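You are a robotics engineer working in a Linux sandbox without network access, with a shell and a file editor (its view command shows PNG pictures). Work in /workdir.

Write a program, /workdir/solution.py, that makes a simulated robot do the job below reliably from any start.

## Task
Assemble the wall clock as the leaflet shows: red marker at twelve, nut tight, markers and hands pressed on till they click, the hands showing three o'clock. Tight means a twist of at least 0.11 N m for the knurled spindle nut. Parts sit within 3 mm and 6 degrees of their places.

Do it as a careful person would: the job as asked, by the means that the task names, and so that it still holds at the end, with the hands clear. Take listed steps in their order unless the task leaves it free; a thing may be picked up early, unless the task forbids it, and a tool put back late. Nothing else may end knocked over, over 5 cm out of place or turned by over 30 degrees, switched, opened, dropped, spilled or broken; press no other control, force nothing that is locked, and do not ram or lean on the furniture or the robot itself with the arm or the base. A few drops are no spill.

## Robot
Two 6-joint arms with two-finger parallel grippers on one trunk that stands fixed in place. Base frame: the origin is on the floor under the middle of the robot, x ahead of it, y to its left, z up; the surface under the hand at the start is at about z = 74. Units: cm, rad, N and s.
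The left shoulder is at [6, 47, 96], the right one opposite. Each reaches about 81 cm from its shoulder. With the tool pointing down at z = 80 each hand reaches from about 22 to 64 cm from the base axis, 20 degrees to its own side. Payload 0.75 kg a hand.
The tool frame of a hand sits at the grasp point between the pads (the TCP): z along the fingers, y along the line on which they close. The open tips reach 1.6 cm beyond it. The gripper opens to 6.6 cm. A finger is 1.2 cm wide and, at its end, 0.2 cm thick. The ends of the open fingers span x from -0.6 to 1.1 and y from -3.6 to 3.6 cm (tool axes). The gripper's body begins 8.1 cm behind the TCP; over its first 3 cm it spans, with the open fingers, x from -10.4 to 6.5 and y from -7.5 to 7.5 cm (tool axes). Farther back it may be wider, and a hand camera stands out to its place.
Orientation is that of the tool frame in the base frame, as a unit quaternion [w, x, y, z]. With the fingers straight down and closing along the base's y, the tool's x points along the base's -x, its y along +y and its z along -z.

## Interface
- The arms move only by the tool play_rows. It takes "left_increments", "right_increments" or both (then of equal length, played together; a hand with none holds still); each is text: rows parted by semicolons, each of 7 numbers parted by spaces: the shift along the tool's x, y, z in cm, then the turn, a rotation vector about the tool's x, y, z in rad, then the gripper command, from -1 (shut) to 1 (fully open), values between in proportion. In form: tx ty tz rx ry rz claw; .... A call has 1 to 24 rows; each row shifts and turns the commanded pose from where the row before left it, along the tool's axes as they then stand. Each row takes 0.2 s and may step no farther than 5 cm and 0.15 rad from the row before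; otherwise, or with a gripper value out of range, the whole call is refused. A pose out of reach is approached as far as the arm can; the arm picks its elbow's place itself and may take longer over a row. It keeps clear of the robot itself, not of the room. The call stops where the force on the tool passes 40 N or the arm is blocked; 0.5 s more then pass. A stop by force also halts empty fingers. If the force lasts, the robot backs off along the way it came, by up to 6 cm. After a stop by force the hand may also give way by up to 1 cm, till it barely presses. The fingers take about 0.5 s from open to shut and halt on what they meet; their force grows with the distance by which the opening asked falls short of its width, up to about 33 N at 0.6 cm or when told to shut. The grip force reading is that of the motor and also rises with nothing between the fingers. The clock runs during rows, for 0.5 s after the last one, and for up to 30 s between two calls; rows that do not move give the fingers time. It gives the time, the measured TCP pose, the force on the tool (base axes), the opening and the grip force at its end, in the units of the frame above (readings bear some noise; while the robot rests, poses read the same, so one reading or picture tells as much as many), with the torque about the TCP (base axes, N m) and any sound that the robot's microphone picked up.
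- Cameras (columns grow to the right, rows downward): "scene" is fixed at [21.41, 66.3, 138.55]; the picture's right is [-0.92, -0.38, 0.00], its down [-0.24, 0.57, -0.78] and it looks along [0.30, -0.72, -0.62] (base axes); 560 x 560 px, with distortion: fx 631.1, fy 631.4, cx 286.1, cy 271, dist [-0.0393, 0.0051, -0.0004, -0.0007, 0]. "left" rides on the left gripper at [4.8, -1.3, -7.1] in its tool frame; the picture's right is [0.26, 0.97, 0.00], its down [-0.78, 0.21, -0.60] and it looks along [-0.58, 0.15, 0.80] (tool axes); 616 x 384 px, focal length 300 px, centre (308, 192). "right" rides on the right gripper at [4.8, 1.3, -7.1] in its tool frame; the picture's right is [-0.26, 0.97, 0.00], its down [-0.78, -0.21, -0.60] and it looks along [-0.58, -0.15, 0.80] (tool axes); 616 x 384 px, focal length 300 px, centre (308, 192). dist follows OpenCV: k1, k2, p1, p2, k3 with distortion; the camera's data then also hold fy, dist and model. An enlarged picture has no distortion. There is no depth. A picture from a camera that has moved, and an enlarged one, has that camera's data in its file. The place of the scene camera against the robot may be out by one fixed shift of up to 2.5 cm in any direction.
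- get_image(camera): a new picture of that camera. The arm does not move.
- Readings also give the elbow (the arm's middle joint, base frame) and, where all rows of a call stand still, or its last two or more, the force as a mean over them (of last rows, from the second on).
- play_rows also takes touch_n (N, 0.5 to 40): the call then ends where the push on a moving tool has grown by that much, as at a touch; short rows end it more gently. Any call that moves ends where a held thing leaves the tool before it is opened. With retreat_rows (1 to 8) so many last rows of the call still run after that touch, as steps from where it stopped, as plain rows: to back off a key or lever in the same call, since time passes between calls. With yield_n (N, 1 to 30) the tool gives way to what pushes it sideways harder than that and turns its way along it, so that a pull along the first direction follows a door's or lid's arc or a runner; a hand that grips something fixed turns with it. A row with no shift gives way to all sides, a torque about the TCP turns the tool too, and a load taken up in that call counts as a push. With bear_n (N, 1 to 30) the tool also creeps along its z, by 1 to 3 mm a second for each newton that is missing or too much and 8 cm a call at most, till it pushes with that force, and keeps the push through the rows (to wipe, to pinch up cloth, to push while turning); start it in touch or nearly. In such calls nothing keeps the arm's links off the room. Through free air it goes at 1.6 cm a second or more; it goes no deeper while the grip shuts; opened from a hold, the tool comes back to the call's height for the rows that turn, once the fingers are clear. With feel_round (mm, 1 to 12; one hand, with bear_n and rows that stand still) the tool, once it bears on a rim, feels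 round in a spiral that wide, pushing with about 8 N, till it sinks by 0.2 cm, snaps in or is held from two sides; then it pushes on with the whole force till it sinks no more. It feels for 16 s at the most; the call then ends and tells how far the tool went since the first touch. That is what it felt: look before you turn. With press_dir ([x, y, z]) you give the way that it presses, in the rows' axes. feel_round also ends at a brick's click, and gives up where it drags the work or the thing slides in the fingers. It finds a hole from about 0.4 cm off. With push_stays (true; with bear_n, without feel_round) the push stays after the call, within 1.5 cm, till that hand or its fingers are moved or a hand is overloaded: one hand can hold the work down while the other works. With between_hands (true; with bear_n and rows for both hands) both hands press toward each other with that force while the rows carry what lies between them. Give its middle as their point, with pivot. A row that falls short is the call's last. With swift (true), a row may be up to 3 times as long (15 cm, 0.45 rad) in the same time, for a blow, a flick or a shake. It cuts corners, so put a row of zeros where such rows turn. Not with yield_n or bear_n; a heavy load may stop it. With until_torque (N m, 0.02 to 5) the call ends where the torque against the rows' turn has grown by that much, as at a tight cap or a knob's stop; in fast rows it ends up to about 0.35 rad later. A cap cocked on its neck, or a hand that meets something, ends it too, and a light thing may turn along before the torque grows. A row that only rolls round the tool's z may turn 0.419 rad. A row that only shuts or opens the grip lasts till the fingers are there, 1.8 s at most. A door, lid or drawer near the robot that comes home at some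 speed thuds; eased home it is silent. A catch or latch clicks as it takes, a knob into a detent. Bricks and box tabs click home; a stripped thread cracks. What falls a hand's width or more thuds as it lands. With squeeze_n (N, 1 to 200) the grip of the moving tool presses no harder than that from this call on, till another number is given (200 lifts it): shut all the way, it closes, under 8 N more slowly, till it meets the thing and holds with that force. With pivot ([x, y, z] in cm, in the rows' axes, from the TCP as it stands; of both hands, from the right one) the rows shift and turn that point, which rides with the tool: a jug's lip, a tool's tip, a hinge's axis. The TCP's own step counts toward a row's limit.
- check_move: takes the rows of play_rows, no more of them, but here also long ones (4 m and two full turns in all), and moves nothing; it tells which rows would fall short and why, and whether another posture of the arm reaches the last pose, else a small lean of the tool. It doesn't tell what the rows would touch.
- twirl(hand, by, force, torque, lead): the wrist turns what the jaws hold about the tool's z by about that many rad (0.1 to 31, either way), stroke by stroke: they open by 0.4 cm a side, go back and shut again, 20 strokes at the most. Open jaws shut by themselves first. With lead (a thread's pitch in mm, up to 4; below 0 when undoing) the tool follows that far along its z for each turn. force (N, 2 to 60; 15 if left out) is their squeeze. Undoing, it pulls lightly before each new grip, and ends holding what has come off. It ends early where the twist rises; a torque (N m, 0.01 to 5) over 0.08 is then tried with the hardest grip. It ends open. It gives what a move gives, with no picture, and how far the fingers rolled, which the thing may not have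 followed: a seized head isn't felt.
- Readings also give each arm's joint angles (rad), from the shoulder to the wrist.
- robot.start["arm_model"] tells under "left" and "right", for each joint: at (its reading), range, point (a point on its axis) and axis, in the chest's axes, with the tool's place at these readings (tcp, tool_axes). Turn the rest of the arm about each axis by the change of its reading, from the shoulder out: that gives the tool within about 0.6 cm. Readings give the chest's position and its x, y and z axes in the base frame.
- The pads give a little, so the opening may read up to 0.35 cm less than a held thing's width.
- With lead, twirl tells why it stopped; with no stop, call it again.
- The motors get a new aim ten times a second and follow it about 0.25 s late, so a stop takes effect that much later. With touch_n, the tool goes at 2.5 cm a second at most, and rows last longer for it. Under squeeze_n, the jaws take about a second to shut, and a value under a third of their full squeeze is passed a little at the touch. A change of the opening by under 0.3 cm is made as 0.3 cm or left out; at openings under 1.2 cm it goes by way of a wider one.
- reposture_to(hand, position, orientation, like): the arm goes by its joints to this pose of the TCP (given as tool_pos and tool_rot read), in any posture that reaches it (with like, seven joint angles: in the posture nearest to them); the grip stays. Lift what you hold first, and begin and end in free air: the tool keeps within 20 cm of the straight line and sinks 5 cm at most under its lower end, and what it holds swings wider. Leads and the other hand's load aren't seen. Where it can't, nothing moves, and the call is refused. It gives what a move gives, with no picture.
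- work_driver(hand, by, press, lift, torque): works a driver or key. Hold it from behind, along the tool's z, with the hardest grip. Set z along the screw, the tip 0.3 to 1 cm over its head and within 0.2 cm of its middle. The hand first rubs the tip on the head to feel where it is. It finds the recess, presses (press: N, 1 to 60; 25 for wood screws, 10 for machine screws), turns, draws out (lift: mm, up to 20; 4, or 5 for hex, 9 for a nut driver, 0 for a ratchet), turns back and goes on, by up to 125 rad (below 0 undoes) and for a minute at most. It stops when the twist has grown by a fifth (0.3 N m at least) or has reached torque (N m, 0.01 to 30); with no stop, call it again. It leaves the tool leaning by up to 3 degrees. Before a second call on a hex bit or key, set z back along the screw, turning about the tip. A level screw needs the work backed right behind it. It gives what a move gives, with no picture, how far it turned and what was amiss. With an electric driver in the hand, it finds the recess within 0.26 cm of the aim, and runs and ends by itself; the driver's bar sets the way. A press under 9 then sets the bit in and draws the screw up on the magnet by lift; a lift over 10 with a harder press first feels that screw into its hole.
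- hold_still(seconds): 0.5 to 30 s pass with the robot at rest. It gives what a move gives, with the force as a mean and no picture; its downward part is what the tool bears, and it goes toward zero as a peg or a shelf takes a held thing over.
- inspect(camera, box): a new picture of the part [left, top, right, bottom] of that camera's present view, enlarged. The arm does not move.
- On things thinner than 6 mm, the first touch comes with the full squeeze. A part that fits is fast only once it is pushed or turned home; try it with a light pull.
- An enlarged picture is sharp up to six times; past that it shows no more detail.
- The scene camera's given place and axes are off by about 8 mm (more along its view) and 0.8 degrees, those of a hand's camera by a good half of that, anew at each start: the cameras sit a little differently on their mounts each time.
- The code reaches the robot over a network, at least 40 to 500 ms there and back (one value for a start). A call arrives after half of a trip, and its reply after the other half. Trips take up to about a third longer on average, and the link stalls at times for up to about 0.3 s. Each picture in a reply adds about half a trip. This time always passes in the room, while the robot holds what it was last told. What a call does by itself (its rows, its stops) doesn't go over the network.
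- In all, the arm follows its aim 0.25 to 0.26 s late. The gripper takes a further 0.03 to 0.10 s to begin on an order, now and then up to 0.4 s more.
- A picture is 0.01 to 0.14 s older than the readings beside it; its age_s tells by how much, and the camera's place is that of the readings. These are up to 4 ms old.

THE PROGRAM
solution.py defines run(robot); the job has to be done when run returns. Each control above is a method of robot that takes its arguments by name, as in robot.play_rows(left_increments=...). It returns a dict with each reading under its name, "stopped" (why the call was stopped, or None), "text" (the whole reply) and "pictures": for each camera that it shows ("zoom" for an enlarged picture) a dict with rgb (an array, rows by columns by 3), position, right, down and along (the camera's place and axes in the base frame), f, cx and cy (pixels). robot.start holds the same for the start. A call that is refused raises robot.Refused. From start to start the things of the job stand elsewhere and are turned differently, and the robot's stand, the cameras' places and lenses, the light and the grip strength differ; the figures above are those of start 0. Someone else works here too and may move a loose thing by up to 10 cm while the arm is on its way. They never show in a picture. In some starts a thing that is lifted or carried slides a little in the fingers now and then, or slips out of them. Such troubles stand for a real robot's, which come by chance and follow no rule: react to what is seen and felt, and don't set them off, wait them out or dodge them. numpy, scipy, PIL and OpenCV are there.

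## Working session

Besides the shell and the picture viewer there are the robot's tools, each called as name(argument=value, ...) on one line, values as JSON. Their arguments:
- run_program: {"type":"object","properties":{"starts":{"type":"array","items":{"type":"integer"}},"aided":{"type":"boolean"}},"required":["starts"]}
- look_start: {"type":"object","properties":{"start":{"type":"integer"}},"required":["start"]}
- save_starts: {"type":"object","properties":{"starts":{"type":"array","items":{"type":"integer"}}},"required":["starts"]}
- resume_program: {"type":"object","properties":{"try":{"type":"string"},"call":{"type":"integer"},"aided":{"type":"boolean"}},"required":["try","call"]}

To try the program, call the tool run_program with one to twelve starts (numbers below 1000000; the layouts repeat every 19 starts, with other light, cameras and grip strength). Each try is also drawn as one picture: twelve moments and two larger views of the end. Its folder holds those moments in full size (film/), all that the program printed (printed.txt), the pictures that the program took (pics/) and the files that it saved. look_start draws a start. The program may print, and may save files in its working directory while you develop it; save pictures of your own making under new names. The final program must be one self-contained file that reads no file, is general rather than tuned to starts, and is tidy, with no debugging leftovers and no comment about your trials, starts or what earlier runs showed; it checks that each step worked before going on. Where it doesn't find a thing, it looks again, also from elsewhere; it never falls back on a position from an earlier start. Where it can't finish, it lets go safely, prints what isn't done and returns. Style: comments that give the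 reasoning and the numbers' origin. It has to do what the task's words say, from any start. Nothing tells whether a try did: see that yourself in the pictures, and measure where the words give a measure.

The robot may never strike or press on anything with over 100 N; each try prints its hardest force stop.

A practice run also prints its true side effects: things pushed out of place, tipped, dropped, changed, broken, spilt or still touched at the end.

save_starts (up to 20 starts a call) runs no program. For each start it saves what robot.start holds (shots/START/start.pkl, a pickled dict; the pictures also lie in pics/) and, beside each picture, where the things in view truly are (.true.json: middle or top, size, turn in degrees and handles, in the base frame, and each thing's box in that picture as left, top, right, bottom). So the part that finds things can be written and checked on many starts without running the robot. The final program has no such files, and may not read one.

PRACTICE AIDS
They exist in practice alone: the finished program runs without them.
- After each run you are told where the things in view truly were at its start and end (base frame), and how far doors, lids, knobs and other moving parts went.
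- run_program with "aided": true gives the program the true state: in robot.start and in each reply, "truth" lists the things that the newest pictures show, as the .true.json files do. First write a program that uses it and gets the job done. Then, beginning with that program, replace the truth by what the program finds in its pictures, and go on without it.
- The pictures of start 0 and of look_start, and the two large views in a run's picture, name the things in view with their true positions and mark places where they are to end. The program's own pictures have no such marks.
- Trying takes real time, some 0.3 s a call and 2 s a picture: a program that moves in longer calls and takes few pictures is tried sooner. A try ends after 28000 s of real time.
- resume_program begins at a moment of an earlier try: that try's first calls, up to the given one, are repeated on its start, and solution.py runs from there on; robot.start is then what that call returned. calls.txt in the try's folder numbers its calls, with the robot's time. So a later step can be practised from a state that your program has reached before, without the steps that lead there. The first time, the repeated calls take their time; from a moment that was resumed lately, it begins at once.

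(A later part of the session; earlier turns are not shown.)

```bash
cd /workdir; cat dev/src/40_arm.py
```

```text
# --------------------------------------------------------------------------
# The arms
# --------------------------------------------------------------------------

# Link lengths and the upper arm's kink, from robot.start["arm_model"].
UPPER, KINK, FORE, HAND = np.hypot(30, 6), np.arctan2(6, 30), 30.0, 20.0

# The joints' ranges less a margin, narrowed so that the elbow never gets
# straight (0.2) nor the wrist flat (0): there the arm no longer follows.
JOINT_LOW = np.array([-2.0, -1.7, 0.5, -2.3, 0.33, -2.9])
JOINT_HIGH = np.array([2.0, 1.15, 2.95, 2.3, 2.08, 2.9])

ROW_SHIFT, ROW_TURN = 4.0, 0.14       # a row may step 5 cm and 0.15 rad
FULL_WIDTH = 6.6
TOUCH = 9.0                           # N; on the way down friction alone reads up to 7
SHOULDER = np.eye(6)[1]               # this way the shoulder lowers the arm
STICKING = 0.05                       # rad; it rises only once its command is this far ahead
# N m per rad that a joint lags its command, measured with the fingertips on the table.
STIFFNESS = np.array([300, 220, 450, 150, 280, 100])


def forward(shoulder, q):
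    q = deg(q)
    T = pose(shoulder) @ turn(2, q[0]) @ turn(1, q[1] + deg(KINK)) @ pose(UP * UPPER)
    T = T @ turn(1, q[2] - deg(KINK)) @ pose(UP * FORE)
    return T @ turn(2, q[3]) @ turn(1, q[4]) @ turn(2, q[5]) @ pose(UP * HAND)


def inverse(shoulder, T):
    """Joint angles for one pose or many, elbow up; out of reach it comes out straight."""
    x, y, z = (T[..., :3, 3] - HAND * T[..., :3, 2] - shoulder).T
    swing, out = np.arctan2(y, x), np.hypot(x, y)
    far = np.hypot(out, z)
    upper = np.arctan2(out, z) - np.arccos(np.minimum(1, (UPPER ** 2 + far ** 2 - FORE ** 2) / (2 * UPPER * far)))
    fore = np.arctan2(out - UPPER * np.sin(upper), z - UPPER * np.cos(upper))
    # M is the tool's orientation in the forearm's axes.
    M = Rotation.from_euler("ZY", np.array([swing, fore]).T).inv().as_matrix() @ T[..., :3, :3]
    return np.array([swing, upper - KINK, fore - upper + KINK, np.arctan2(M[..., 1, 2], M[..., 0, 2]),
                     np.arccos(M[..., 2, 2].clip(-1, 1)), np.arctan2(M[..., 2, 1], -M[..., 2, 0])]).T


class Arm:
    """One arm, told where its fingertips are truly to go.

    The readings are off by some degrees. They are put right by `errors`: six
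    joint offsets, a shift of the shoulder and the camera's seat on the wrist,
    which calibrate() finds. `eye` is the camera's pose in the grip frame: the
    tool's axes, with the origin between the ends of the fingers.
    """

    def __init__(self, robot, side):
        self.robot, self.side = robot, side
        self.sign = 1 if side == "left" else -1
        self.shoulder = np.add(robot.start["chest position"], robot.start["arm_model"][side]["point"][1])
        self.errors = np.zeros(15)
        self.claw, self.clicked, self.parked = 1.0, False, False
        self.take(robot.start)
        self.aim, self.anchored = self.tool, False
        self.sag = 0.0            # how far the shoulder hangs below its command on the way down
        self.mount = inv(self.tool) @ self.camera_of(robot.start["pictures"][side])
        # The brightest third of the first picture is mostly the white table.
        rgb = robot.start["pictures"][side]["rgb"].astype(float)
        light = rgb[rgb.mean(2) > np.percentile(rgb.mean(2), 70)]
        self.white = np.median(light / light.mean(1, keepdims=True), axis=0)
        self.eye = shifted(self.mount, [-0.2, 0, -1.55])

    def take(self, reply):
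        self.reply = reply
        w, x, y, z = reply[self.side + "_tool_rot"]
        self.tool = pose(reply[self.side + "_tool_pos"], Rotation.from_quat([x, y, z, w]).as_matrix())
        self.width = reply[self.side + "_gripper_width"]
        self.force = np.array(reply[self.side + "_force"])
        self.twist = -np.dot(reply[self.side + "_wrist_torque"], self.tool[:3, 2])
        self.listen(reply)

    def listen(self, reply):
        self.clicked |= bool(re.search("heard: .*(snap|click)", reply["text"]))

    @staticmethod
    def camera_of(picture):
        axes = np.c_[picture["right"], picture["down"], picture["along"]]
        return pose(picture["position"], Rotation.from_matrix(axes).as_matrix())

    def posture(self):
        return inverse(self.shoulder, self.tool)

    def command(self):
        return inverse(self.shoulder, self.aim)

    def camera(self, q=None, errors=None):
        """Where the camera truly is, now or at the joint readings q."""
        q = self.posture() if q is None else q
        e = self.errors if errors is None else errors
        return forward(self.shoulder + e[6:9], q + e[:6]) @ twist(e[9:]) @ self.mount

    def grip(self, q=None):
        return self.camera(q) @ inv(self.eye)

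    def roll_axis(self):
        """Where the last joint's axis passes between the pads, in the grip frame."""
        tool = self.eye @ inv(twist(self.errors[9:]) @ self.mount)
        return tool[:3, 3] - tool[:3, 2] * (tool[2, 3] + 0.3)

    def joints(self, grip):
        """The joint readings that bring the grip frame to this pose."""
        e = self.errors
        tool = grip @ self.eye @ inv(twist(e[9:]) @ self.mount)
        return inverse(self.shoulder + e[6:9], tool) - e[:6]

    def reaches(self, grips):
        q = self.joints(grips)
        return ((q > JOINT_LOW) & (q < JOINT_HIGH)).all(-1)

    def strain(self, grips, hover):
        """How awkward it is to work at these poses, coming from `hover` cm above.

        Near a straight elbow or a flat wrist a small step takes a large turn
        of the joints, and the hand jumps by millimetres.
        """
        cost = 0.2 * (1 - grips[..., 2, 2] ** 2)
        for poses in (grips, raised(grips, hover)):
            _, _, elbow, _, wrist, roll = self.joints(poses).T
            cost = cost + np.where(self.reaches(poses), 2 * np.maximum(1.0 - elbow, 0)
                                   + 2 * np.maximum(0.65 - wrist, 0) + 0.02 * np.abs(roll), np.inf)
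        return cost

    def play(self, aims, **options):
        """Command these tool poses, a row each; False if that was stopped."""
        rows = []
        for aim in aims:
            step = untwist(inv(self.aim) @ aim)
            most = 0.41 if norm(step[:5]) < 1e-6 else 0.148       # a pure roll may be longer
            for left in range(int(max(norm(step[:3]) / 4.9, norm(step[3:]) / most)) + 1, 0, -1):
                step = untwist(inv(self.aim) @ aim) / left
                rows.append(" ".join(f"{v:.5f}" for v in [*step, self.claw]))
                self.aim = self.aim @ twist(step)
        for first in range(0, len(rows), 24):
            text = ";".join(rows[first:first + 24])
            self.take(self.robot.play_rows(**{self.side + "_increments": text}, **options))
            if self.reply["stopped"]:
                self.aim, self.anchored = self.tool, False
                return False
        return True

    def anchor(self):
        """Rows add to a command that can't be read; in free air, set it outright."""
        if not self.anchored:
            x, y, z, w = Rotation.from_matrix(self.aim[:3, :3]).as_quat()
            with suppress(self.robot.Refused):
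                self.take(self.robot.reposture_to(hand=self.side, position=self.aim[:3, 3].tolist(),
                                                  orientation=[w, x, y, z],
                                                  like=self.reply[self.side + "_joint angles"]))
                self.anchored = True

    def swing(self, stops):
        """Go by the joints through these postures, so the wrist never turns over."""
        path = []
        for a, b in zip(stops, stops[1:]):
            for n in range(2, 100):
                aims = [forward(self.shoulder, q) for q in np.linspace(a, b, n)]
                steps = np.array([untwist(inv(p) @ q) for p, q in zip(aims, aims[1:])])
                if norm(steps[:, :3], axis=1).max() < ROW_SHIFT and norm(steps[:, 3:], axis=1).max() < ROW_TURN:
                    break
            path += aims[1:]
        if not self.play(path + path[-1:]):
            raise Trouble(f"the {self.side} arm was stopped: {self.reply['stopped']}")

    def slide(self, grip):
        """Go to a pose close by, and arrive with the shoulder on its way down.

        The command moves by what is still missing, so that whatever the soft
        joints lag behind it is made good.
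        """
        start, wanted = self.command(), self.joints(grip)
        goal = start + wanted - self.posture()
        goal[1] = wanted[1] - self.sag
        if wanted[1] < self.posture()[1] - 0.004:
            self.swing([start, start - STICKING * SHOULDER, goal - 1.2 * STICKING * SHOULDER, goal])
        else:
            self.swing([start, (start + goal) / 2, goal])

    def lift(self, by):
        """Go straight up. The shoulder gets its lead first, or the other joints would drag the hand sideways."""
        lead = -STICKING * norm((self.tool[:3, 3] - self.shoulder)[:2]) / 55
        return self.play([forward(self.shoulder, inverse(self.shoulder, raised(self.tool, h)) + lead * SHOULDER)
                          for h in np.linspace(0, by, int(by / 0.7) + 2)])

    def steer(self, grip, point, height):
        """One step down toward `height` above a pose, and to right over it.

        What counts is where `point` (grip frame) gets to. Its last millimetres
        sideways are made by the wrist alone, whose joints stick the least; and
        the hand never goes up, as the shoulder would not follow.
        """
        miss = apply(grip, point) - apply(self.grip(), point)
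        sink = min(miss[2] + height, 0)
        miss[2] = 0
        if norm(miss) > 0.4:
            return self.slide(raised(grip, self.height_over(grip, point) + sink / 2))
        wrist, along = self.aim[:3, 3] - HAND * self.aim[:3, 2], self.aim[:3, 2]
        miss[2] = -miss @ along / min(along[2], -0.6)
        spin = Rotation.from_rotvec(np.cross(along, miss) / (HAND + 1.5 + point[2])).as_matrix()
        n = int(-sink / 0.5) + 1
        if not self.play([pose(wrist + k / n * sink * UP, spin) @ shifted(self.aim, -wrist) for k in range(1, n + 1)]):
            raise Trouble(f"the {self.side} arm was stopped: {self.reply['stopped']}")

    def lower(self, grip, point, height=0.0, within=0.08):
        """Come down to `height` over a pose; False if it met something first.

        The shoulder moves in jumps of up to 0.45 cm, so the last step is made
        no shorter than that, and the last 0.15 cm are not insisted on.
        """
        for _ in range(12):
            left = self.height_over(grip, point) - height
            if self.force[2] > TOUCH or left < 0.15 and self.off_line(grip, point) < within:
                break
            stay = left if left < 0.15 else 0 if left < 0.9 else max(0.55, 0.45 * left)
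            self.steer(grip, point, height + stay)
        return self.height_over(grip, point) - height < 0.25

    def roll(self, angle, step, **options):
        """Let the fingers go where `claw` says, then turn the last joint alone; False if stopped."""
        n = int(abs(angle) / step) + 1
        return self.play([self.aim @ turn(2, deg(angle) * k / n) for k in range(n + 1)], **options)

    def push(self, force):
        """One step toward pushing straight down with `force` N.

        A command that simply lies lower would shove sideways nearly as hard,
        so each joint is given the lead that its share of the force calls for.
        """
        q, tip = self.posture(), [0, 0, 1.5]
        levers = np.array([apply(forward(self.shoulder, q + d), tip) - apply(forward(self.shoulder, q), tip)
                           for d in np.eye(6) * 1e-4]) / 1e-2
        lead = 0.8 * levers @ (self.force - force * UP) / STIFFNESS
        return self.play([forward(self.shoulder, self.command() + lead)] * 2)

    def height_over(self, grip, point):
        return (apply(self.grip(), point) - apply(grip, point))[2]

    def off_line(self, grip, point):
        return norm((apply(self.grip(), point) - apply(grip, point))[:2])

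    def set_claw(self, width):
        self.claw = float(np.clip(2 * width / FULL_WIDTH - 1, -1, 1))

    def open_to(self, width, **options):
        self.set_claw(width)
        self.play([self.aim], **options)

    def look(self, points=None):
        """A picture; with `points`, enlarged round them if that is worth it."""
        part = None
        if points is not None:
            picture = self.robot.start["pictures"][self.side]
            size = np.array(picture["rgb"].shape[1::-1])
            uv = View(picture, self.camera()).project(points)
            # Past six times an enlargement shows no more.
            half = size / 2 * np.clip(np.max(np.ptp(uv, axis=0) / size), 1 / 6, 1)
            middle = np.clip((uv.min(0) + uv.max(0)) / 2, half, size - half)
            if half[0] < 0.45 * size[0]:
                part = [int(round(v)) for v in (*(middle - half), *(middle + half))]
        reply = self.robot.inspect(camera=self.side, box=part) if part else self.robot.get_image(camera=self.side)
        picture = reply["pictures"]["zoom" if part else self.side]
        self.listen(reply)
        # The arm creeps, so the picture's own pose is the better reading.
        self.tool = self.camera_of(picture) @ inv(self.mount)
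        view = View(picture, self.camera(), self.white)
        view.posture = self.posture()
        view.hidden = view.cover(fingers(self.width, 6.7), self.grip(), view.f / 150)
        return view

    def facing(self, point, distance, yaw, tilt, above=0.0):
        """The grip pose from which the camera sees `point` that far off.

        The point comes `above` degrees over the picture's middle, where the
        fingers hide less.
        """
        T = pointing(yaw, tilt)
        ray = apply(self.eye, distance * np.array([0, -np.sin(rad(above)), np.cos(rad(above))]))
        return pose(point - T[:3, :3] @ ray, T[:3, :3])

    def find_fingers(self):
        """Measure `eye` from the fingers' outline at three openings; False if that isn't clear."""
        sights = []
        for width in (1.6, 4.0, FULL_WIDTH):
            self.open_to(width)
            self.play([self.aim] * 2)
            view = self.look(apply(self.grip(), box([-2, 2], [-4.5, 4.5], [0])))
            view.camera, view.hidden = self.eye, 0 * view.hidden
            sights.append((view, fingers(self.width)))
        # The camera sits up to 0.8 cm off its drawing, so begin all round.
        fits = [fit_outline(sights, "black", pose([x, y, 0]), [1, 1, 1, 1, 1, 1], (30, 16, 8), np.eye(4))
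                for x in (-0.6, 0, 0.6) for y in (-0.6, 0, 0.6)]
        T = max(fits, key=lambda T: outline_score(sights, "black", T))
        T = fit_outline(sights, "black", T, [1, 1, 1, 1, 1, 1], prior=np.eye(4))
        if outline_score(sights, "black", T) < SURE:
            return False
        self.eye = inv(T) @ self.eye
        return True
```

```bash
cd /workdir; cat dev/src/45_room.py dev/src/50_dial.py dev/src/55_parts.py
```

```text
# --------------------------------------------------------------------------
# What is in the way
# --------------------------------------------------------------------------

def slab(T, half_x, half_y, radius=0.0):
    """An obstacle: all that lies under a rounded rectangle in the plane z = 0 of T."""
    return np.r_[inv(T)[:3].ravel(), half_x, half_y, radius]


def bounds(points):
    """The level slab that holds these points: round or square, whichever is smaller."""
    flat, top = np.float32(points[:, :2]), points[:, 2].max()
    middle, radius = cv2.minEnclosingCircle(flat)
    (x, y), (length, width), yaw = cv2.minAreaRect(flat)
    if np.pi * radius ** 2 < length * width:
        return slab(pose([*middle, top]), 0, 0, radius)
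    return slab(pose([x, y, top]) @ turn(2, yaw), length / 2, width / 2)


def gaps(points, slabs):
    """For each slab and point, how far the point is beside it and over it."""
    slabs = np.array(slabs)
    frames = slabs[:, :12].reshape(-1, 3, 4)
    x, y, over = (frames[:, :, :3] @ np.atleast_2d(points).T + frames[:, :, 3:]).swapaxes(0, 1)
    u, v = np.abs(x) - slabs[:, 12:13], np.abs(y) - slabs[:, 13:14]
    return signed_distance(u, v) - slabs[:, 14:], over


def signed_distance(u, v):
    """How far a point lies outside the corner u, v < 0; below 0 inside it."""
    return np.sqrt(np.maximum(u, 0) ** 2 + np.maximum(v, 0) ** 2) + np.minimum(np.maximum(u, v), 0)


def clearance(points, slabs):
    """The least distance from the points to the slabs; below 0 inside one."""
    return signed_distance(*gaps(points, slabs)).min()


def ground(point, slabs, margin=0.0):
    """The height of the highest slab, grown by `margin`, at a point's x and y."""
    beside, over = gaps(point, slabs)
    return point[2] - over[beside < margin].min()
# --------------------------------------------------------------------------
# The dial
# --------------------------------------------------------------------------

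SQUARE_HOURS = {"blue": 9, "green": 6, "yellow": 3, "red": 12}      # as the leaflet shows

# Where the parts on the spindle sit when fitted, in the dial's frame.
SEATS = {"rosette": np.eye(4), "nut": pose(UP * 0.8),
         "hour hand": pose(UP * 1.9) @ turn(2, -90), "minute hand": pose(UP * 2.9)}
SPINDLE = 3.7
NUT_TRAVEL = 0.7              # the nut meets its thread this far over its seat


def socket(hour):
    """A socket's mouth in the dial's frame: z up from the face, x toward twelve."""
    return turn(2, -30 * hour) @ pose([SOCKET_RING, 0, 0])


def fit_points(view, points, uv, T):
    """The pose near T at which these points fall on these pixels, and their misses."""
    def misses(x):
        return (view.project(apply(T @ twist(x), points)) - uv).ravel()
    fit = least_squares(misses, np.zeros(6), loss="soft_l1", f_scale=0.5, x_scale=[1, 1, 1, 0.1, 0.1, 0.1])
    return T @ twist(fit.x), norm(fit.fun.reshape(-1, 2), axis=1)


def dark_spots(view):
    """Middles of the compact dark spots that lie on a bright ground."""
    bright = view.rgb.max(2).astype(np.float32)
    white = np.percentile(bright, 97)
    size = int(view.f * 0.15) | 1
    ground = cv2.morphologyEx(cv2.GaussianBlur(bright, (0, 0), 1), cv2.MORPH_CLOSE, np.ones((size, size)))
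    dark = ((bright < 0.6 * ground) & (ground > 0.7 * white)).astype(np.uint8)
    spots = []
    for contour in cv2.findContours(dark, cv2.RETR_LIST, cv2.CHAIN_APPROX_NONE)[0]:
        hull = cv2.convexHull(contour)
        m = cv2.moments(hull)
        if m["m00"] > 25 and cv2.contourArea(contour) > 0.85 * m["m00"] and view.shows(hull[:, 0]).all():
            spots.append([m["m10"] / m["m00"], m["m01"] / m["m00"]])
    return np.array(spots).reshape(-1, 2)


def find_sockets(view, level):
    """The dial's pose, but for whole hours, from its ring of empty sockets."""
    uv = dark_spots(view)
    if len(uv) < 8:
        return None, 0
    spots = view.on_plane(uv, pose(UP * level))
    ring = np.array([socket(hour)[:3, 3] for hour in range(12)])
    best = (0, None, None)
    # Try each pair of spots as neighbours (4.7 cm apart) or as next but one (9 cm).
    for a in spots:
        for b in spots:
            for hour in (1, 2):
                side = ring[hour] - ring[0]
                if abs(norm(b - a) / norm(side) - 1) < 0.2:
                    R = turn(2, heading(b - a) - heading(side))
                    scale = norm(b - a) / norm(side)
                    T = pose(a - apply(R, scale * ring[0])) @ R
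                    gaps = norm(apply(T, scale * ring)[:, None] - spots, axis=2)
                    score = np.maximum(1.5 - gaps.min(1), 0).sum()
                    if score > best[0]:
                        best = (score, raised(T, level), gaps)
    _, T, gaps = best
    if T is None or (gaps.min(1) < 1.5).sum() < 7:
        return None, 0
    hours, nearest = np.flatnonzero(gaps.min(1) < 1.5), gaps.argmin(1)
    for _ in range(3):
        T, misses = fit_points(view, ring[hours], uv[nearest[hours]], T)
        gaps = norm(view.project(apply(T, ring))[:, None] - uv, axis=2)
        hours, nearest = np.flatnonzero(gaps.min(1) < view.f / 200), gaps.argmin(1)
        if len(hours) < 7:
            return None, 0
    return T, len(hours)


class Dial:
    """The dial, known again by its terrazzo pattern once markers fill its sockets."""

    HALF, SCALE = 12, 20          # the map spans 24 cm at 0.5 mm a pixel

    def __init__(self, view, T):
        # Numerals stand 6.4 cm out, at the quarters only. All are of one
        # height, so the two figures of "12" spread the widest.
        flat, valid = view.flat(T, self.HALF, self.SCALE)
        bright = flat.max(2)
        y, x = np.nonzero((bright < 0.68 * np.median(bright[100:-100, 100:-100])) & (valid > 0))
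        spots = self.from_map(np.c_[x, y])
        ink = [spots[norm(spots - socket(hour)[:3, 3] * 6.4 / SOCKET_RING, axis=1) < 1.4]
               for hour in range(12)]
        quarters = max((range(k, 12, 3) for k in range(3)), key=lambda hours: min(len(ink[h]) for h in hours))
        if min(len(ink[hour]) for hour in quarters) < 60:
            raise Trouble("the numerals are not all in view")
        *_, (second, _), (widest, twelve) = sorted((ink[hour].var(0).sum(), hour) for hour in quarters)
        if widest < 1.25 * second:
            raise Trouble("no numeral is clearly the twelve")
        self.pose = T @ turn(2, -30 * twelve)
        self.points, self.looks = self.features(view, self.pose, DIAL_RADIUS - 0.5)

    def from_map(self, uv, half=HALF):
        uv = np.reshape(uv, (-1, 2)) / self.SCALE
        return np.c_[uv[:, 0] - half, half - uv[:, 1], np.zeros(len(uv))]

    def features(self, view, T, radius):
        half = int(radius) + 2
        flat, valid = view.flat(T, half, self.SCALE)
        # The chips are pale; each one's darkest colour channel shows it best.
        keys, looks = cv2.SIFT_create(contrastThreshold=0.02, enable_precise_upscale=True).detectAndCompute(
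            flat.min(2), cv2.erode(valid, np.ones((7, 7))))
        if not keys:
            return np.zeros((0, 3)), None
        points = self.from_map([key.pt for key in keys], half)
        inside = norm(points, axis=1) < radius
        return points[inside], looks[inside]

    def locate(self, view):
        """The dial's pose as this view shows it, or None."""
        T = self.pose
        # First search wide, as it may have been moved; then lay the picture
        # on the pose found, where the pattern has its true shape.
        for radius, miss in ((DIAL_RADIUS + 6, 0.6), (DIAL_RADIUS, 0.15)):
            points, looks = self.features(view, T, radius)
            if len(points) < 15:
                return None
            pairs = np.array([(a.trainIdx, a.queryIdx) for a, b in
                              cv2.BFMatcher().knnMatch(looks, self.looks, k=2)
                              if a.distance < 0.8 * b.distance]).reshape(-1, 2)
            if len(pairs) < 15:
                return None
            known, seen = self.points[pairs[:, 0]], points[pairs[:, 1]]
            _, agree = cv2.findHomography(known[:, :2], seen[:, :2], cv2.RANSAC, miss)
            agree = agree[:, 0] > 0
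            if agree.sum() < 15:
                return None
            uv = view.project(apply(T, seen[agree]))
            (x, y), spin = self.rigid(known[agree], seen[agree])
            T, misses = fit_points(view, known[agree], uv, T @ pose([x, y, 0]) @ turn(2, spin))
        return T if np.median(misses) < view.f / 200 else None

    @staticmethod
    def rigid(a, b):
        a, b = a[:, 0] + 1j * a[:, 1], b[:, 0] + 1j * b[:, 1]
        spin = np.angle(np.vdot(a - a.mean(), b - b.mean()))
        shift = b.mean() - a.mean() * np.exp(1j * spin)
        return (shift.real, shift.imag), deg(spin)
# --------------------------------------------------------------------------
# The parts: how they can lie, how they are told apart, how they are held
# --------------------------------------------------------------------------

MARKERS, HANDS = ("round", "square"), ("hour hand", "minute hand")


class Part:
    """A part, where it is (None while that is not known) and the views that say so."""

    def __init__(self, kind, colour):
        self.kind, self.colour = kind, colour
        self.name = f"{colour} {kind}" + " marker" * (kind in MARKERS)
        self.pieces = SHAPES[kind]
        self.width, self.height = np.ptp(self.pieces[0], axis=0)[1:]
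        self.pose, self.views = None, []
        self.place = None         # in the dial's frame, once it has been put there
        self.clicked, self.done, self.tries = False, False, 0

    def middle(self, T=None):
        """The middle of the head, disc or hub."""
        return apply(self.pose if T is None else T, UP * self.height / 2)

    def points(self, T=None):
        return apply(self.pose if T is None else T, np.vstack(self.pieces))

    def slabs(self):
        return [bounds(apply(self.pose, piece)) for piece in self.pieces]

    def lying(self, floor, yaw):
        """Its pose when it lies by itself with its middle over the point `floor`."""
        if self.kind not in MARKERS:
            return pose(floor) @ turn(2, yaw)
        return (pose(floor + UP * self.width / 2) @ turn(2, yaw) @ turn(1, 90)
                @ pose(-UP * self.height / 2))

    def standing(self, floor, yaw):
        """A marker's pose on the flat end of its peg; it takes a tilt of 11 degrees to topple."""
        return pose(floor + UP * PEG) @ turn(2, yaw)

    def spins(self):
        """The turns about its axis that leave it looking the same."""
        step = 360 if self.kind in HANDS else 90 if self.kind == "square" else 15
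        return np.array([turn(2, angle) for angle in range(0, 360, step)])

    def holds(self, cramped=False):
        """The ways to hold it: grip pose in its frame, and what each is worth less."""
        beyond = pose(UP * 0.3)           # the tips pass the gripped spot by this much
        if self.kind in MARKERS and cramped:
            # Against a wall: off its middle, and with one finger passing it closely.
            grips = ([pose(UP * z) @ pointing(0, tilt) for z, tilts in ((0.25, (100, 125)), (1.2, (55, 80)))
                      for tilt in (*tilts, *-np.array(tilts))]
                     + [pose([x, 0, 0.2]) @ turn(0, side) @ turn(1, tilt)
                        for side in (-90, 90) for x in (-0.4, 0.4) for tilt in (-25, 0, 25)])
            return [(grip @ pose([0, y, 0.3]), 0.9 + 2 * abs(y)) for grip in grips for y in (-0.22, 0, 0.22)]
        if self.kind in MARKERS:
            # A lying marker is stood up by taking it aslant and setting it
            # down aslant, the two slants making 90 degrees. The wider angles
            # only shift it, as does a hold between head and peg's end.
            sides = (20, 30, 40, 46, 50, 54, 70, 90, 110, 130, -40, -70, -90, -110, -140)
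            return ([(pose(UP * 0.82) @ pointing(0, tilt) @ beyond, 0.0) for tilt in sides]
                    + [(pose(UP * 0.2) @ turn(0, side) @ turn(1, tilt) @ beyond, 0.6)
                       for side in (-90, 90) for tilt in (-25, 0, 25)])
        holds = []
        for yaw in range(0, 360, 15) if self.kind in HANDS else [0]:
            # The tips stay over a hand's blade, unless they pass on both sides of it.
            high = self.kind in HANDS and abs(wrap(yaw, 180)) > 15
            for tilt in (-20, 0, 10, 20, 30, 38, 46):
                z = (0.5 if high else 0.2) + 0.3 * np.cos(rad(tilt)) + 0.5 * abs(np.sin(rad(tilt)))
                holds.append((pose(UP * z) @ pointing(yaw, tilt) @ beyond, 0.2 * high))
        return holds

    def grip_width(self, hold):
        """How wide it is between the fingers."""
        return np.ptp(np.vstack(self.pieces)[:, 2]) if abs(hold[2, 1]) > 0.7 else self.width

    def fit(self, views, T, slack, reaches=(20, 10, 6, 4, 3, 2)):
        """Its pose near T by these views, and the outline score there."""
        sights = [(view, self.pieces) for view in views]
        T = fit_outline(sights, self.colour, T, slack, reaches)
        if self.kind == "round" and abs(T[2, 2]) < 0.7:
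            # Its roll can't be seen; keep y level, as the fingers will close along it.
            T = T @ turn(2, heading(T[2, :2]) + 180)
        return outline_score(sights, self.colour, T), T

    def see(self, view):
        """Refine its pose by one more view; False if that doesn't show it there."""
        score, T = self.fit([view], self.pose, [0.5, 0.5, 0.03, 0.5, 0.5, 15], (40, 20, 10, 6, 4, 3, 2))
        views = self.views[-2:] + [view]
        if self.views:
            # Two views tell height and tilt too, unless it has moved between
            # them. Where they bear out how it was thought to rest, that is the more exact.
            _, both = self.fit(views, self.pose, [1, 1, 1, 10, 10, 15], (60, 40, 20, 10, 6, 4, 3, 2))
            scores = [outline_score([(v, self.pieces)], self.colour, both) for v in views]
            if min(scores) < LIKELY or scores[-1] < score - 0.1:
                views = [view]
            elif (score < scores[-1] - 0.1 or norm(self.middle(both) - self.middle(T)) > 0.35
                  or angle_between(both[:3, 2], T[:3, 2]) > 10):
                score, T = scores[-1], both
        if score > LIKELY:
            self.pose, self.views = T, views
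        return score > LIKELY

    def recognise(self, view, uv, levels, supports):
        """Try each way it could rest under pixel `uv`; the best score and pose."""
        poses = []
        for name, level in levels.items():
            floor = view.on_plane(uv, pose(UP * (level + self.height / 2)))[0] + UP * level
            low, high = (ground(floor, supports, margin) for margin in (-0.7, 0.7))
            on_post = self.kind not in MARKERS and name == "post"
            if on_post or min(abs(level - low), abs(level - high)) < 0.2:
                turns = range(0, 360, 30) if self.kind in MARKERS + HANDS else [0]
                poses += [self.lying(floor, yaw) for yaw in turns]
                if self.kind in MARKERS:
                    # It may stand in a rack's hole, loose in a socket, or on its peg or its head.
                    ends = ([np.eye(4)] if name == "rack" else
                            [pose(UP * PEG), pose(UP * self.height) @ turn(0, 180)]
                            + [pose(UP * PROUD)] * (name == "dial"))
                    for end in ends:
                        floor = view.on_plane(uv, pose(UP * (level + self.middle(end)[2])))[0] + UP * level
                        poses += [pose(floor) @ turn(2, yaw) @ end
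                                  for yaw in ((0, 30, 60) if self.kind == "square" else [0])]
        slack = [0.5, 0.5, 0.03, 0.5, 0.5, 20]
        rough = sorted((self.fit([view], T, slack, (30, 15, 8, 4)) for T in poses), key=lambda fit: -fit[0])
        # One view hardly tells the height; in doubt a part is on its post.
        return max((self.fit([view], T, slack, (8, 4, 3, 2)) for _, T in rough[:5]), default=(0, None),
                   key=lambda fit: fit[0] + 0.05 * (abs(fit[1][2, 3] - levels["post"]) < 0.15))


def disc(size):
    return cv2.getStructuringElement(cv2.MORPH_ELLIPSE, (int(size) | 1, int(size) | 1))


def spots(view, colour, width, level):
    """Points at `level` where there is a patch of this colour, about `width` across."""
    plane, half, scale = pose([*view.camera[:2, 3], level]), 32, 8
    like, valid = view.flat(plane, half, scale, view.likeness(colour))
    # Drop what is under 1.1 cm across (holes, blades, chips) or over 6 cm.
    like = cv2.morphologyEx(cv2.GaussianBlur(like, (0, 0), 1.5), cv2.MORPH_OPEN, disc(1.1 * scale))
    like -= cv2.morphologyEx(like, cv2.MORPH_OPEN, disc(6 * scale))
    like = cv2.filter2D(like, -1, disc(width * scale) / disc(width * scale).sum())
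    # The parts stand out by 0.5 or more.
    peaks = (like == cv2.dilate(like, disc(2.4 * scale))) & (like > 0.42)
    v, u = np.nonzero(peaks & (cv2.erode(valid, disc(3 * scale)) > 0))
    return apply(plane, np.c_[u / scale - half, half - v / scale, 0 * u])
```

```bash
cd /workdir; cat dev/src/60_cell.py dev/src/65_survey.py
```

```text
# --------------------------------------------------------------------------
# Getting about, and getting to know the arms
# --------------------------------------------------------------------------

TABLE = 74.0
# The work board with its two racks, in the board's frame: z up from its top,
# x away from the robot. Some parts wait on posts.
BOARD, BOARD_HALF = 0.9, (17.1, 40.25)
RACK, RACK_HALF, RACK_PLACES = 1.5, (4.8, 7.5), ((-4.8, 24.0), (-4.8, -23.45))
POST = 1.0
PLATFORM = slab(pose([-35.5, 0, TABLE + 8]), 50, 100)       # the robot stands on it


class Cell:
    """The arms and all that is known of the things round them."""

    def __init__(self, robot):
        self.robot = robot
        self.arms = [Arm(robot, "left"), Arm(robot, "right")]
        self.level = TABLE + BOARD
        self.dial = self.board = None
        self.lost_at = None       # where a part was last known to be, till it has been searched for
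        self.posts, self.random = [], np.random.default_rng(0)
        self.parts = ([Part("square", colour) for colour in SQUARE_HOURS] + [Part("round", "black") for _ in range(8)]
                      + [Part("rosette", "orange"), Part("nut", "brass"),
                         Part("hour hand", "black"), Part("minute hand", "teal")])

    def supports(self):
        """All that a part may rest on."""
        return ([slab(pose(UP * (self.level - BOARD)), 500, 500), slab(self.board, *BOARD_HALF),
                 slab(self.dial.pose, 0, 0, DIAL_RADIUS)]
                + [slab(self.board @ pose([*place, RACK]), *RACK_HALF) for place in RACK_PLACES])

    def obstacles(self, without=None):
        if self.board is None:
            return [slab(pose(UP * (self.level + 9)), 500, 500)]
        leaflet = slab(self.board @ pose([BOARD_HALF[0] + 2, 0, 0]) @ turn(1, -72), 30, 60)
        return (self.supports() + [PLATFORM, leaflet, slab(self.dial.pose @ pose(UP * SPINDLE), 0, 0, 0.3)]
                + [bounds(apply(self.board, post)) for post in self.posts]
                + [s for part in self.parts if part is not without and part.pose is not None for s in part.slabs()])

    def travel(self, arm, grip, load=np.zeros((0, 3))):
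        """Take the hand to a pose in free air, in an arc as high as need be."""
        for other in self.arms:
            if other is not arm and not other.parked:
                self.park(other)
        self.arc(arm, arm.joints(grip), load)

    def arc(self, arm, goal, load=np.zeros((0, 3))):
        arm.anchor()
        start, arm.parked = arm.command(), False
        hull, slabs = np.vstack([BODY, finger_skin(arm.width), load]), self.obstacles()

        def room(q):
            return clearance(apply(arm.grip(q), hull), slabs)

        # The arm cuts corners and sags, so on the way it needs more room than at rest.
        needed = 3.0 if np.abs(goal - start).max() > 0.3 else min(2.0, room(start), room(goal)) - 0.3
        for lift in np.arange(0, 0.6, 0.05):
            up = -lift * SHOULDER
            if min(room(q + up) for q in np.linspace(start, goal, 14)) > needed:
                break
        # Always arrive from above: the shoulder then hangs only about 0.008 rad low.
        stops = [start, start + up, goal + up - 1.2 * STICKING * SHOULDER, goal - 0.008 * SHOULDER]
        arm.swing(stops if lift else stops[1:])
        arm.sag = (arm.posture() - arm.command())[1]

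    def park(self, arm):
        self.arc(arm, arm.joints(pose([36, arm.sign * 44, self.level + 24]) @ pointing(0)))
        arm.parked = True

    def viewpoints(self, arm, point, distances, tilts, above=10.0, room=2.0):
        """Poses in reach and in the clear from which the camera faces `point`, the nearest first."""
        hull, slabs = np.vstack([BODY, finger_skin(FULL_WIDTH)]), self.obstacles()
        grips = np.array([arm.facing(point, distance, yaw, tilt, above)
                          for distance in distances for tilt in tilts for yaw in range(0, 360, 20)])
        return sorted((grip for grip in grips[arm.reaches(grips)] if clearance(apply(grip, hull), slabs) > room),
                      key=lambda grip: norm(arm.joints(grip) - arm.posture()))

    def move_board(self, T):
        for part in self.parts:
            if part.pose is not None and part.place is None:
                part.pose, part.views = T @ inv(self.board) @ part.pose, []
        self.board = T

    def follow_dial(self, view):
        """Take the dial's pose from this view, if it shows it; what is fitted goes along."""
        T = self.dial.locate(view)
        if T is None:
            return False
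        for part in self.parts:
            if part.place is not None:
                part.pose = T @ part.place
        self.dial.pose = T
        return True

    def refind_dial(self, arm, load=np.zeros((0, 3))):
        """Look for the dial from higher up, and then 10 cm to each side."""
        for x, y in ((0, 0), (0, 10), (0, -10), (-10, 0), (10, 0)):
            for grip in self.viewpoints(arm, self.dial.pose[:3, 3] + [x, y, 0], [27], [-25, -5], 14)[:1]:
                self.travel(arm, grip, load)
                if self.follow_dial(arm.look()):
                    return
        raise Trouble("the dial is not to be seen")

    def find_dial(self):
        """Search the table for the ring of sockets, and map the dial from right above."""
        face = self.level + DIAL_HEIGHT
        for arm in self.arms[::-1]:
            for x, y in ((44, 0), (44, -14), (44, 14), (32, 0), (56, 0), (44, -28), (44, 28)):
                middle = np.array([x, y, face])
                for attempt in range(4):
                    grips = self.viewpoints(arm, middle, [36], [-25], 12)
                    if not grips:
                        break
                    self.travel(arm, grips[min(attempt // 2 * 2, len(grips) - 1)])
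                    view = arm.look(apply(pose(middle), drum((DIAL_RADIUS + 2, 0))) if attempt else None)
                    T, count = find_sockets(view, face)
                    if T is None:
                        break
                    middle = T[:3, 3]
                    if attempt and count >= 10:
                        with suppress(Trouble):
                            self.dial = Dial(view, T)
                            return
        raise Trouble("the dial was not found")

    def dial_sightings(self, arm, count):
        """The dial as seen from postures that differ as much as they can."""
        grips = self.viewpoints(arm, self.dial.pose[:3, 3], [20, 27, 34], [-45, -25, -5, 12, 28])
        postures = np.array([arm.joints(grip) for grip in grips])
        # The big joints have the smaller sweeps, so they count for more.
        scaled = postures * [4, 3, 2, 1.5, 1.5, 0.7]
        chosen = [0]
        while len(chosen) <= count:
            chosen.append(norm(scaled[:, None] - scaled[chosen], axis=2).min(1).argmax())
        left, sightings = [grips[k] for k in chosen[1:]], []
        while left:
            left.sort(key=lambda grip: np.abs(arm.joints(grip) - arm.posture()).max())
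            self.travel(arm, left.pop(0))
            view = arm.look(apply(self.dial.pose, drum((DIAL_RADIUS + 2, 0))))
            T = self.dial.locate(view)
            if T is not None:
                sightings.append((view.posture, inv(view.camera) @ T))
        return sightings

    def calibrate(self):
        """Find the errors of both arms' readings, those that make the dial stand still; False if none do."""
        sightings = [self.dial_sightings(arm, 12) for arm in self.arms]
        if min(map(len, sightings)) < 8:
            return False
        spread = np.r_[[0.03] * 6, [0.5] * 3, [0.5] * 3, [0.03] * 3]

        def misses(x):
            dial = inv(self.dial.pose @ twist(x[30:]))
            # A sighting is good to about 0.4 mm and 0.1 degree.
            return np.concatenate(
                [untwist(dial @ arm.camera(q, e) @ seen) / np.repeat([0.04, rad(0.1)], 3)
                 for arm, e, own in zip(self.arms, x[:30].reshape(2, 15), sightings) for q, seen in own]
                + [x[:30] / np.tile(spread, 2)])

        fit = least_squares(misses, np.zeros(36), x_scale="jac")
        fit = least_squares(misses, fit.x, x_scale="jac", loss="soft_l1", f_scale=2)
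        # More than two stray sightings mean that the dial was moved meanwhile.
        if (norm(fit.fun[:-30].reshape(-1, 6), axis=1) > 10).sum() > 2:
            return False
        self.dial.pose = self.dial.pose @ twist(fit.x[30:])
        for arm, errors in zip(self.arms, fit.x[:30].reshape(2, 15)):
            arm.errors = errors
        self.level = self.dial.pose[2, 3] - DIAL_HEIGHT
        return True

    def prepare(self):
        """Get to know the fingers, the dial and the arms."""
        for arm in self.arms:
            # The black fingers show best over a bare part of the table.
            for x, y in ((28, 38), (24, 48), (24, 28), (40, 50)):
                self.travel(arm, arm.facing([x, arm.sign * y, TABLE], 24, 0, -20))
                if arm.find_fingers():
                    break
            else:
                raise Trouble(f"the {arm.side} fingers were not made out")
        for _ in range(3):
            self.find_dial()
            if self.calibrate():
                return
        raise Trouble("the arms could not be calibrated")
# --------------------------------------------------------------------------
# Finding the board and the parts
# --------------------------------------------------------------------------

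class Survey:
    """One search for the parts whose place is not known; each round looks from new places."""

    # All of the table between the robot's platform and the leaflet.
    WHOLE = box(np.arange(24, 71, 3), np.arange(-54, 52, 3), [TABLE + BOARD])

    def __init__(self, cell):
        self.cell, self.eyes = cell, []

    def missing(self):
        return [part for part in self.cell.parts if part.pose is None]

    def search(self, near=None):
        """Look round the point `near`, if given, and then everywhere; True once all are found."""
        areas = [self.WHOLE] * 3
        if near is not None:
            # A thing may have been moved by 10 cm.
            areas = [self.WHOLE[norm((self.WHOLE - near)[:, :2], axis=1) < 13]] * 2 + areas[:2]
        for area in areas:
            views, close_ups = self.photograph(area)
            if self.find_board(views):
                self.name(close_ups)
            if not self.missing():
                return True
        return False

    def tour(self, area):
        """Arms and poses that between them show all of the area from above."""
        options = []
        for arm in self.cell.arms:
            frame = View(self.cell.robot.start["pictures"][arm.side], arm.eye)
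            frame.hidden = frame.cover(fingers(0, 6.7), np.eye(4), 25)
            frame.hidden[:15], frame.hidden[-15:], frame.hidden[:, :15], frame.hidden[:, -15:] = 1, 1, 1, 1
            aims = box([30, 44, 58], arm.sign * np.arange(-3, 46, 12), [self.cell.level])
            # Scattered, so that a second search doesn't just repeat the first.
            for aim in aims + self.cell.random.uniform(-2, 2, aims.shape) * [1, 1, 0]:
                for grip in self.cell.viewpoints(arm, aim, [32], [-28], 14):
                    eye = (grip @ arm.eye)[:3, 3]
                    if all(norm(eye - other) > 7 for other in self.eyes):
                        # Seen more aslant than 37 degrees, a marker may hide behind a rack.
                        steep = norm((area - eye)[:, :2], axis=1) < 0.75 * (eye[2] - self.cell.level)
                        options.append((arm, grip, steep & frame.shows(frame.project(apply(inv(grip), area)))))
        unseen, tour = np.ones(len(area), bool), []
        while options:
            arm, grip, shown = max(options, key=lambda option: (option[2] & unseen).sum())
            if (shown & unseen).sum() < 0.012 * len(area):
                break
            unseen &= ~shown
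            tour.append((arm, grip))
            self.eyes.append((grip @ arm.eye)[:3, 3])
        return sorted(tour, key=lambda stop: (stop[0].sign, stop[0].joints(stop[1])[5]))

    def photograph(self, area):
        """Views of the area, and close-ups of all in it that may be a missing part."""
        cell, views, close_ups = self.cell, [], []
        first_time = cell.board is None
        for arm, grip in self.tour(area):
            arm.open_to(0)
            cell.travel(arm, grip)
            view = arm.look()
            views.append(view)
            cell.follow_dial(view)
            # Known things need no second look, nor does the dial while it is bare.
            known = np.array([cell.dial.pose[:3, 3]] + [part.middle() for part in cell.parts if part.pose is not None])
            known = view.on_plane(view.project(known), pose(UP * (cell.level + 1.2)))[:, :2]
            taken = []
            for colour, width in {part.colour: part.width for part in self.missing()[::-1]}.items():
                for point in spots(view, colour, width, cell.level + 1.2):
                    on_dial = norm(view.on_plane(view.project(point), cell.dial.pose)) < DIAL_RADIUS
                    seen = sum(c == colour and norm(p - point) < 1.2 for _, c, p in close_ups)
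                    if (norm((area - point)[:, :2], axis=1).min() > 3 or seen > 1 or on_dial and first_time
                            or norm(known - point[:2], axis=1).min() < 0.9):
                        continue
                    if not any(norm(p - point) < 1.2 for _, p in taken):
                        taken.append((arm.look(point + drum((3.4, 0))), point))
                    close_ups.append((min(taken, key=lambda t: norm(t[1] - point))[0], colour, point))
        return views, close_ups

    def find_board(self, views):
        """Place the board by its two wooden racks; if it has moved, so has all on it."""
        cell = self.cell
        racks = [box([-RACK_HALF[0], RACK_HALF[0]], [-RACK_HALF[1], RACK_HALF[1]], [0, RACK]) + [*place, 0]
                 for place in RACK_PLACES]
        sights, slack = [(view, racks) for view in views], [2, 2, 0.02, 0.01, 0.01, 5]
        guesses = [] if cell.board is None else [cell.board]
        plane = pose([45, 0, cell.level + RACK])
        like, valid = np.array([view.flat(plane, 50, 4, view.likeness("wood").clip(0, 1)) for view in views]).swapaxes(0, 1)
        wood = cv2.blur((like * valid).sum(0) / np.maximum(valid.sum(0), 1), (50, 50))
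        wood[:, :100] = wood[:, 300:] = 0
        middles = []
        for _ in racks:
            v, u = np.unravel_index(wood.argmax(), wood.shape)
            middles.append(apply(plane, [u / 4 - 50, 50 - v / 4, -RACK]))
            cv2.circle(wood, (int(u), int(v)), 80, 0, -1)
        right, left = sorted(middles, key=lambda middle: middle[1])
        guesses.append(pose(left) @ turn(2, heading(left - right) - 90) @ pose([*-np.array(RACK_PLACES[0]), 0]))
        for guess in guesses:
            T = fit_outline(sights, "wood", guess, slack, (20, 10, 6, 3, 2))
            if outline_score(sights, "wood", T) > 0.75:
                if cell.board is None or norm(apply(T, racks) - apply(cell.board, racks), axis=2).max() > 0.7:
                    cell.move_board(T)
                break
        return cell.board is not None

    def name(self, close_ups):
        """Give each missing part the best-fitting sighting that no other part has."""
        cell, fits = self.cell, []
        levels = {"table": cell.level - BOARD, "board": cell.level, "post": cell.level + POST,
                  "rack": cell.level + RACK, "dial": cell.dial.pose[2, 3]}
        for view, colour, point in close_ups:
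            view.screens = cell.supports()[2:]
            for part in {part.kind: part for part in self.missing() if part.colour == colour}.values():
                fits.append((*part.recognise(view, view.project(point), levels, cell.supports()), part.name, view))
        for score, T, name, view in sorted(fits, key=lambda fit: -fit[0]):
            if score < SURE:
                break
            free = [part for part in self.missing() if part.name == name]
            middle = next(part for part in cell.parts if part.name == name).middle(T)
            there = [part for part in cell.parts if part.pose is not None and norm(part.middle() - middle) < 1.3]
            if free and not there:
                free[0].pose, free[0].views = T, [view]
            for part in there:
                if part.name == name and len(part.views) == 1 and view is not part.views[0]:
                    part.see(view)
```

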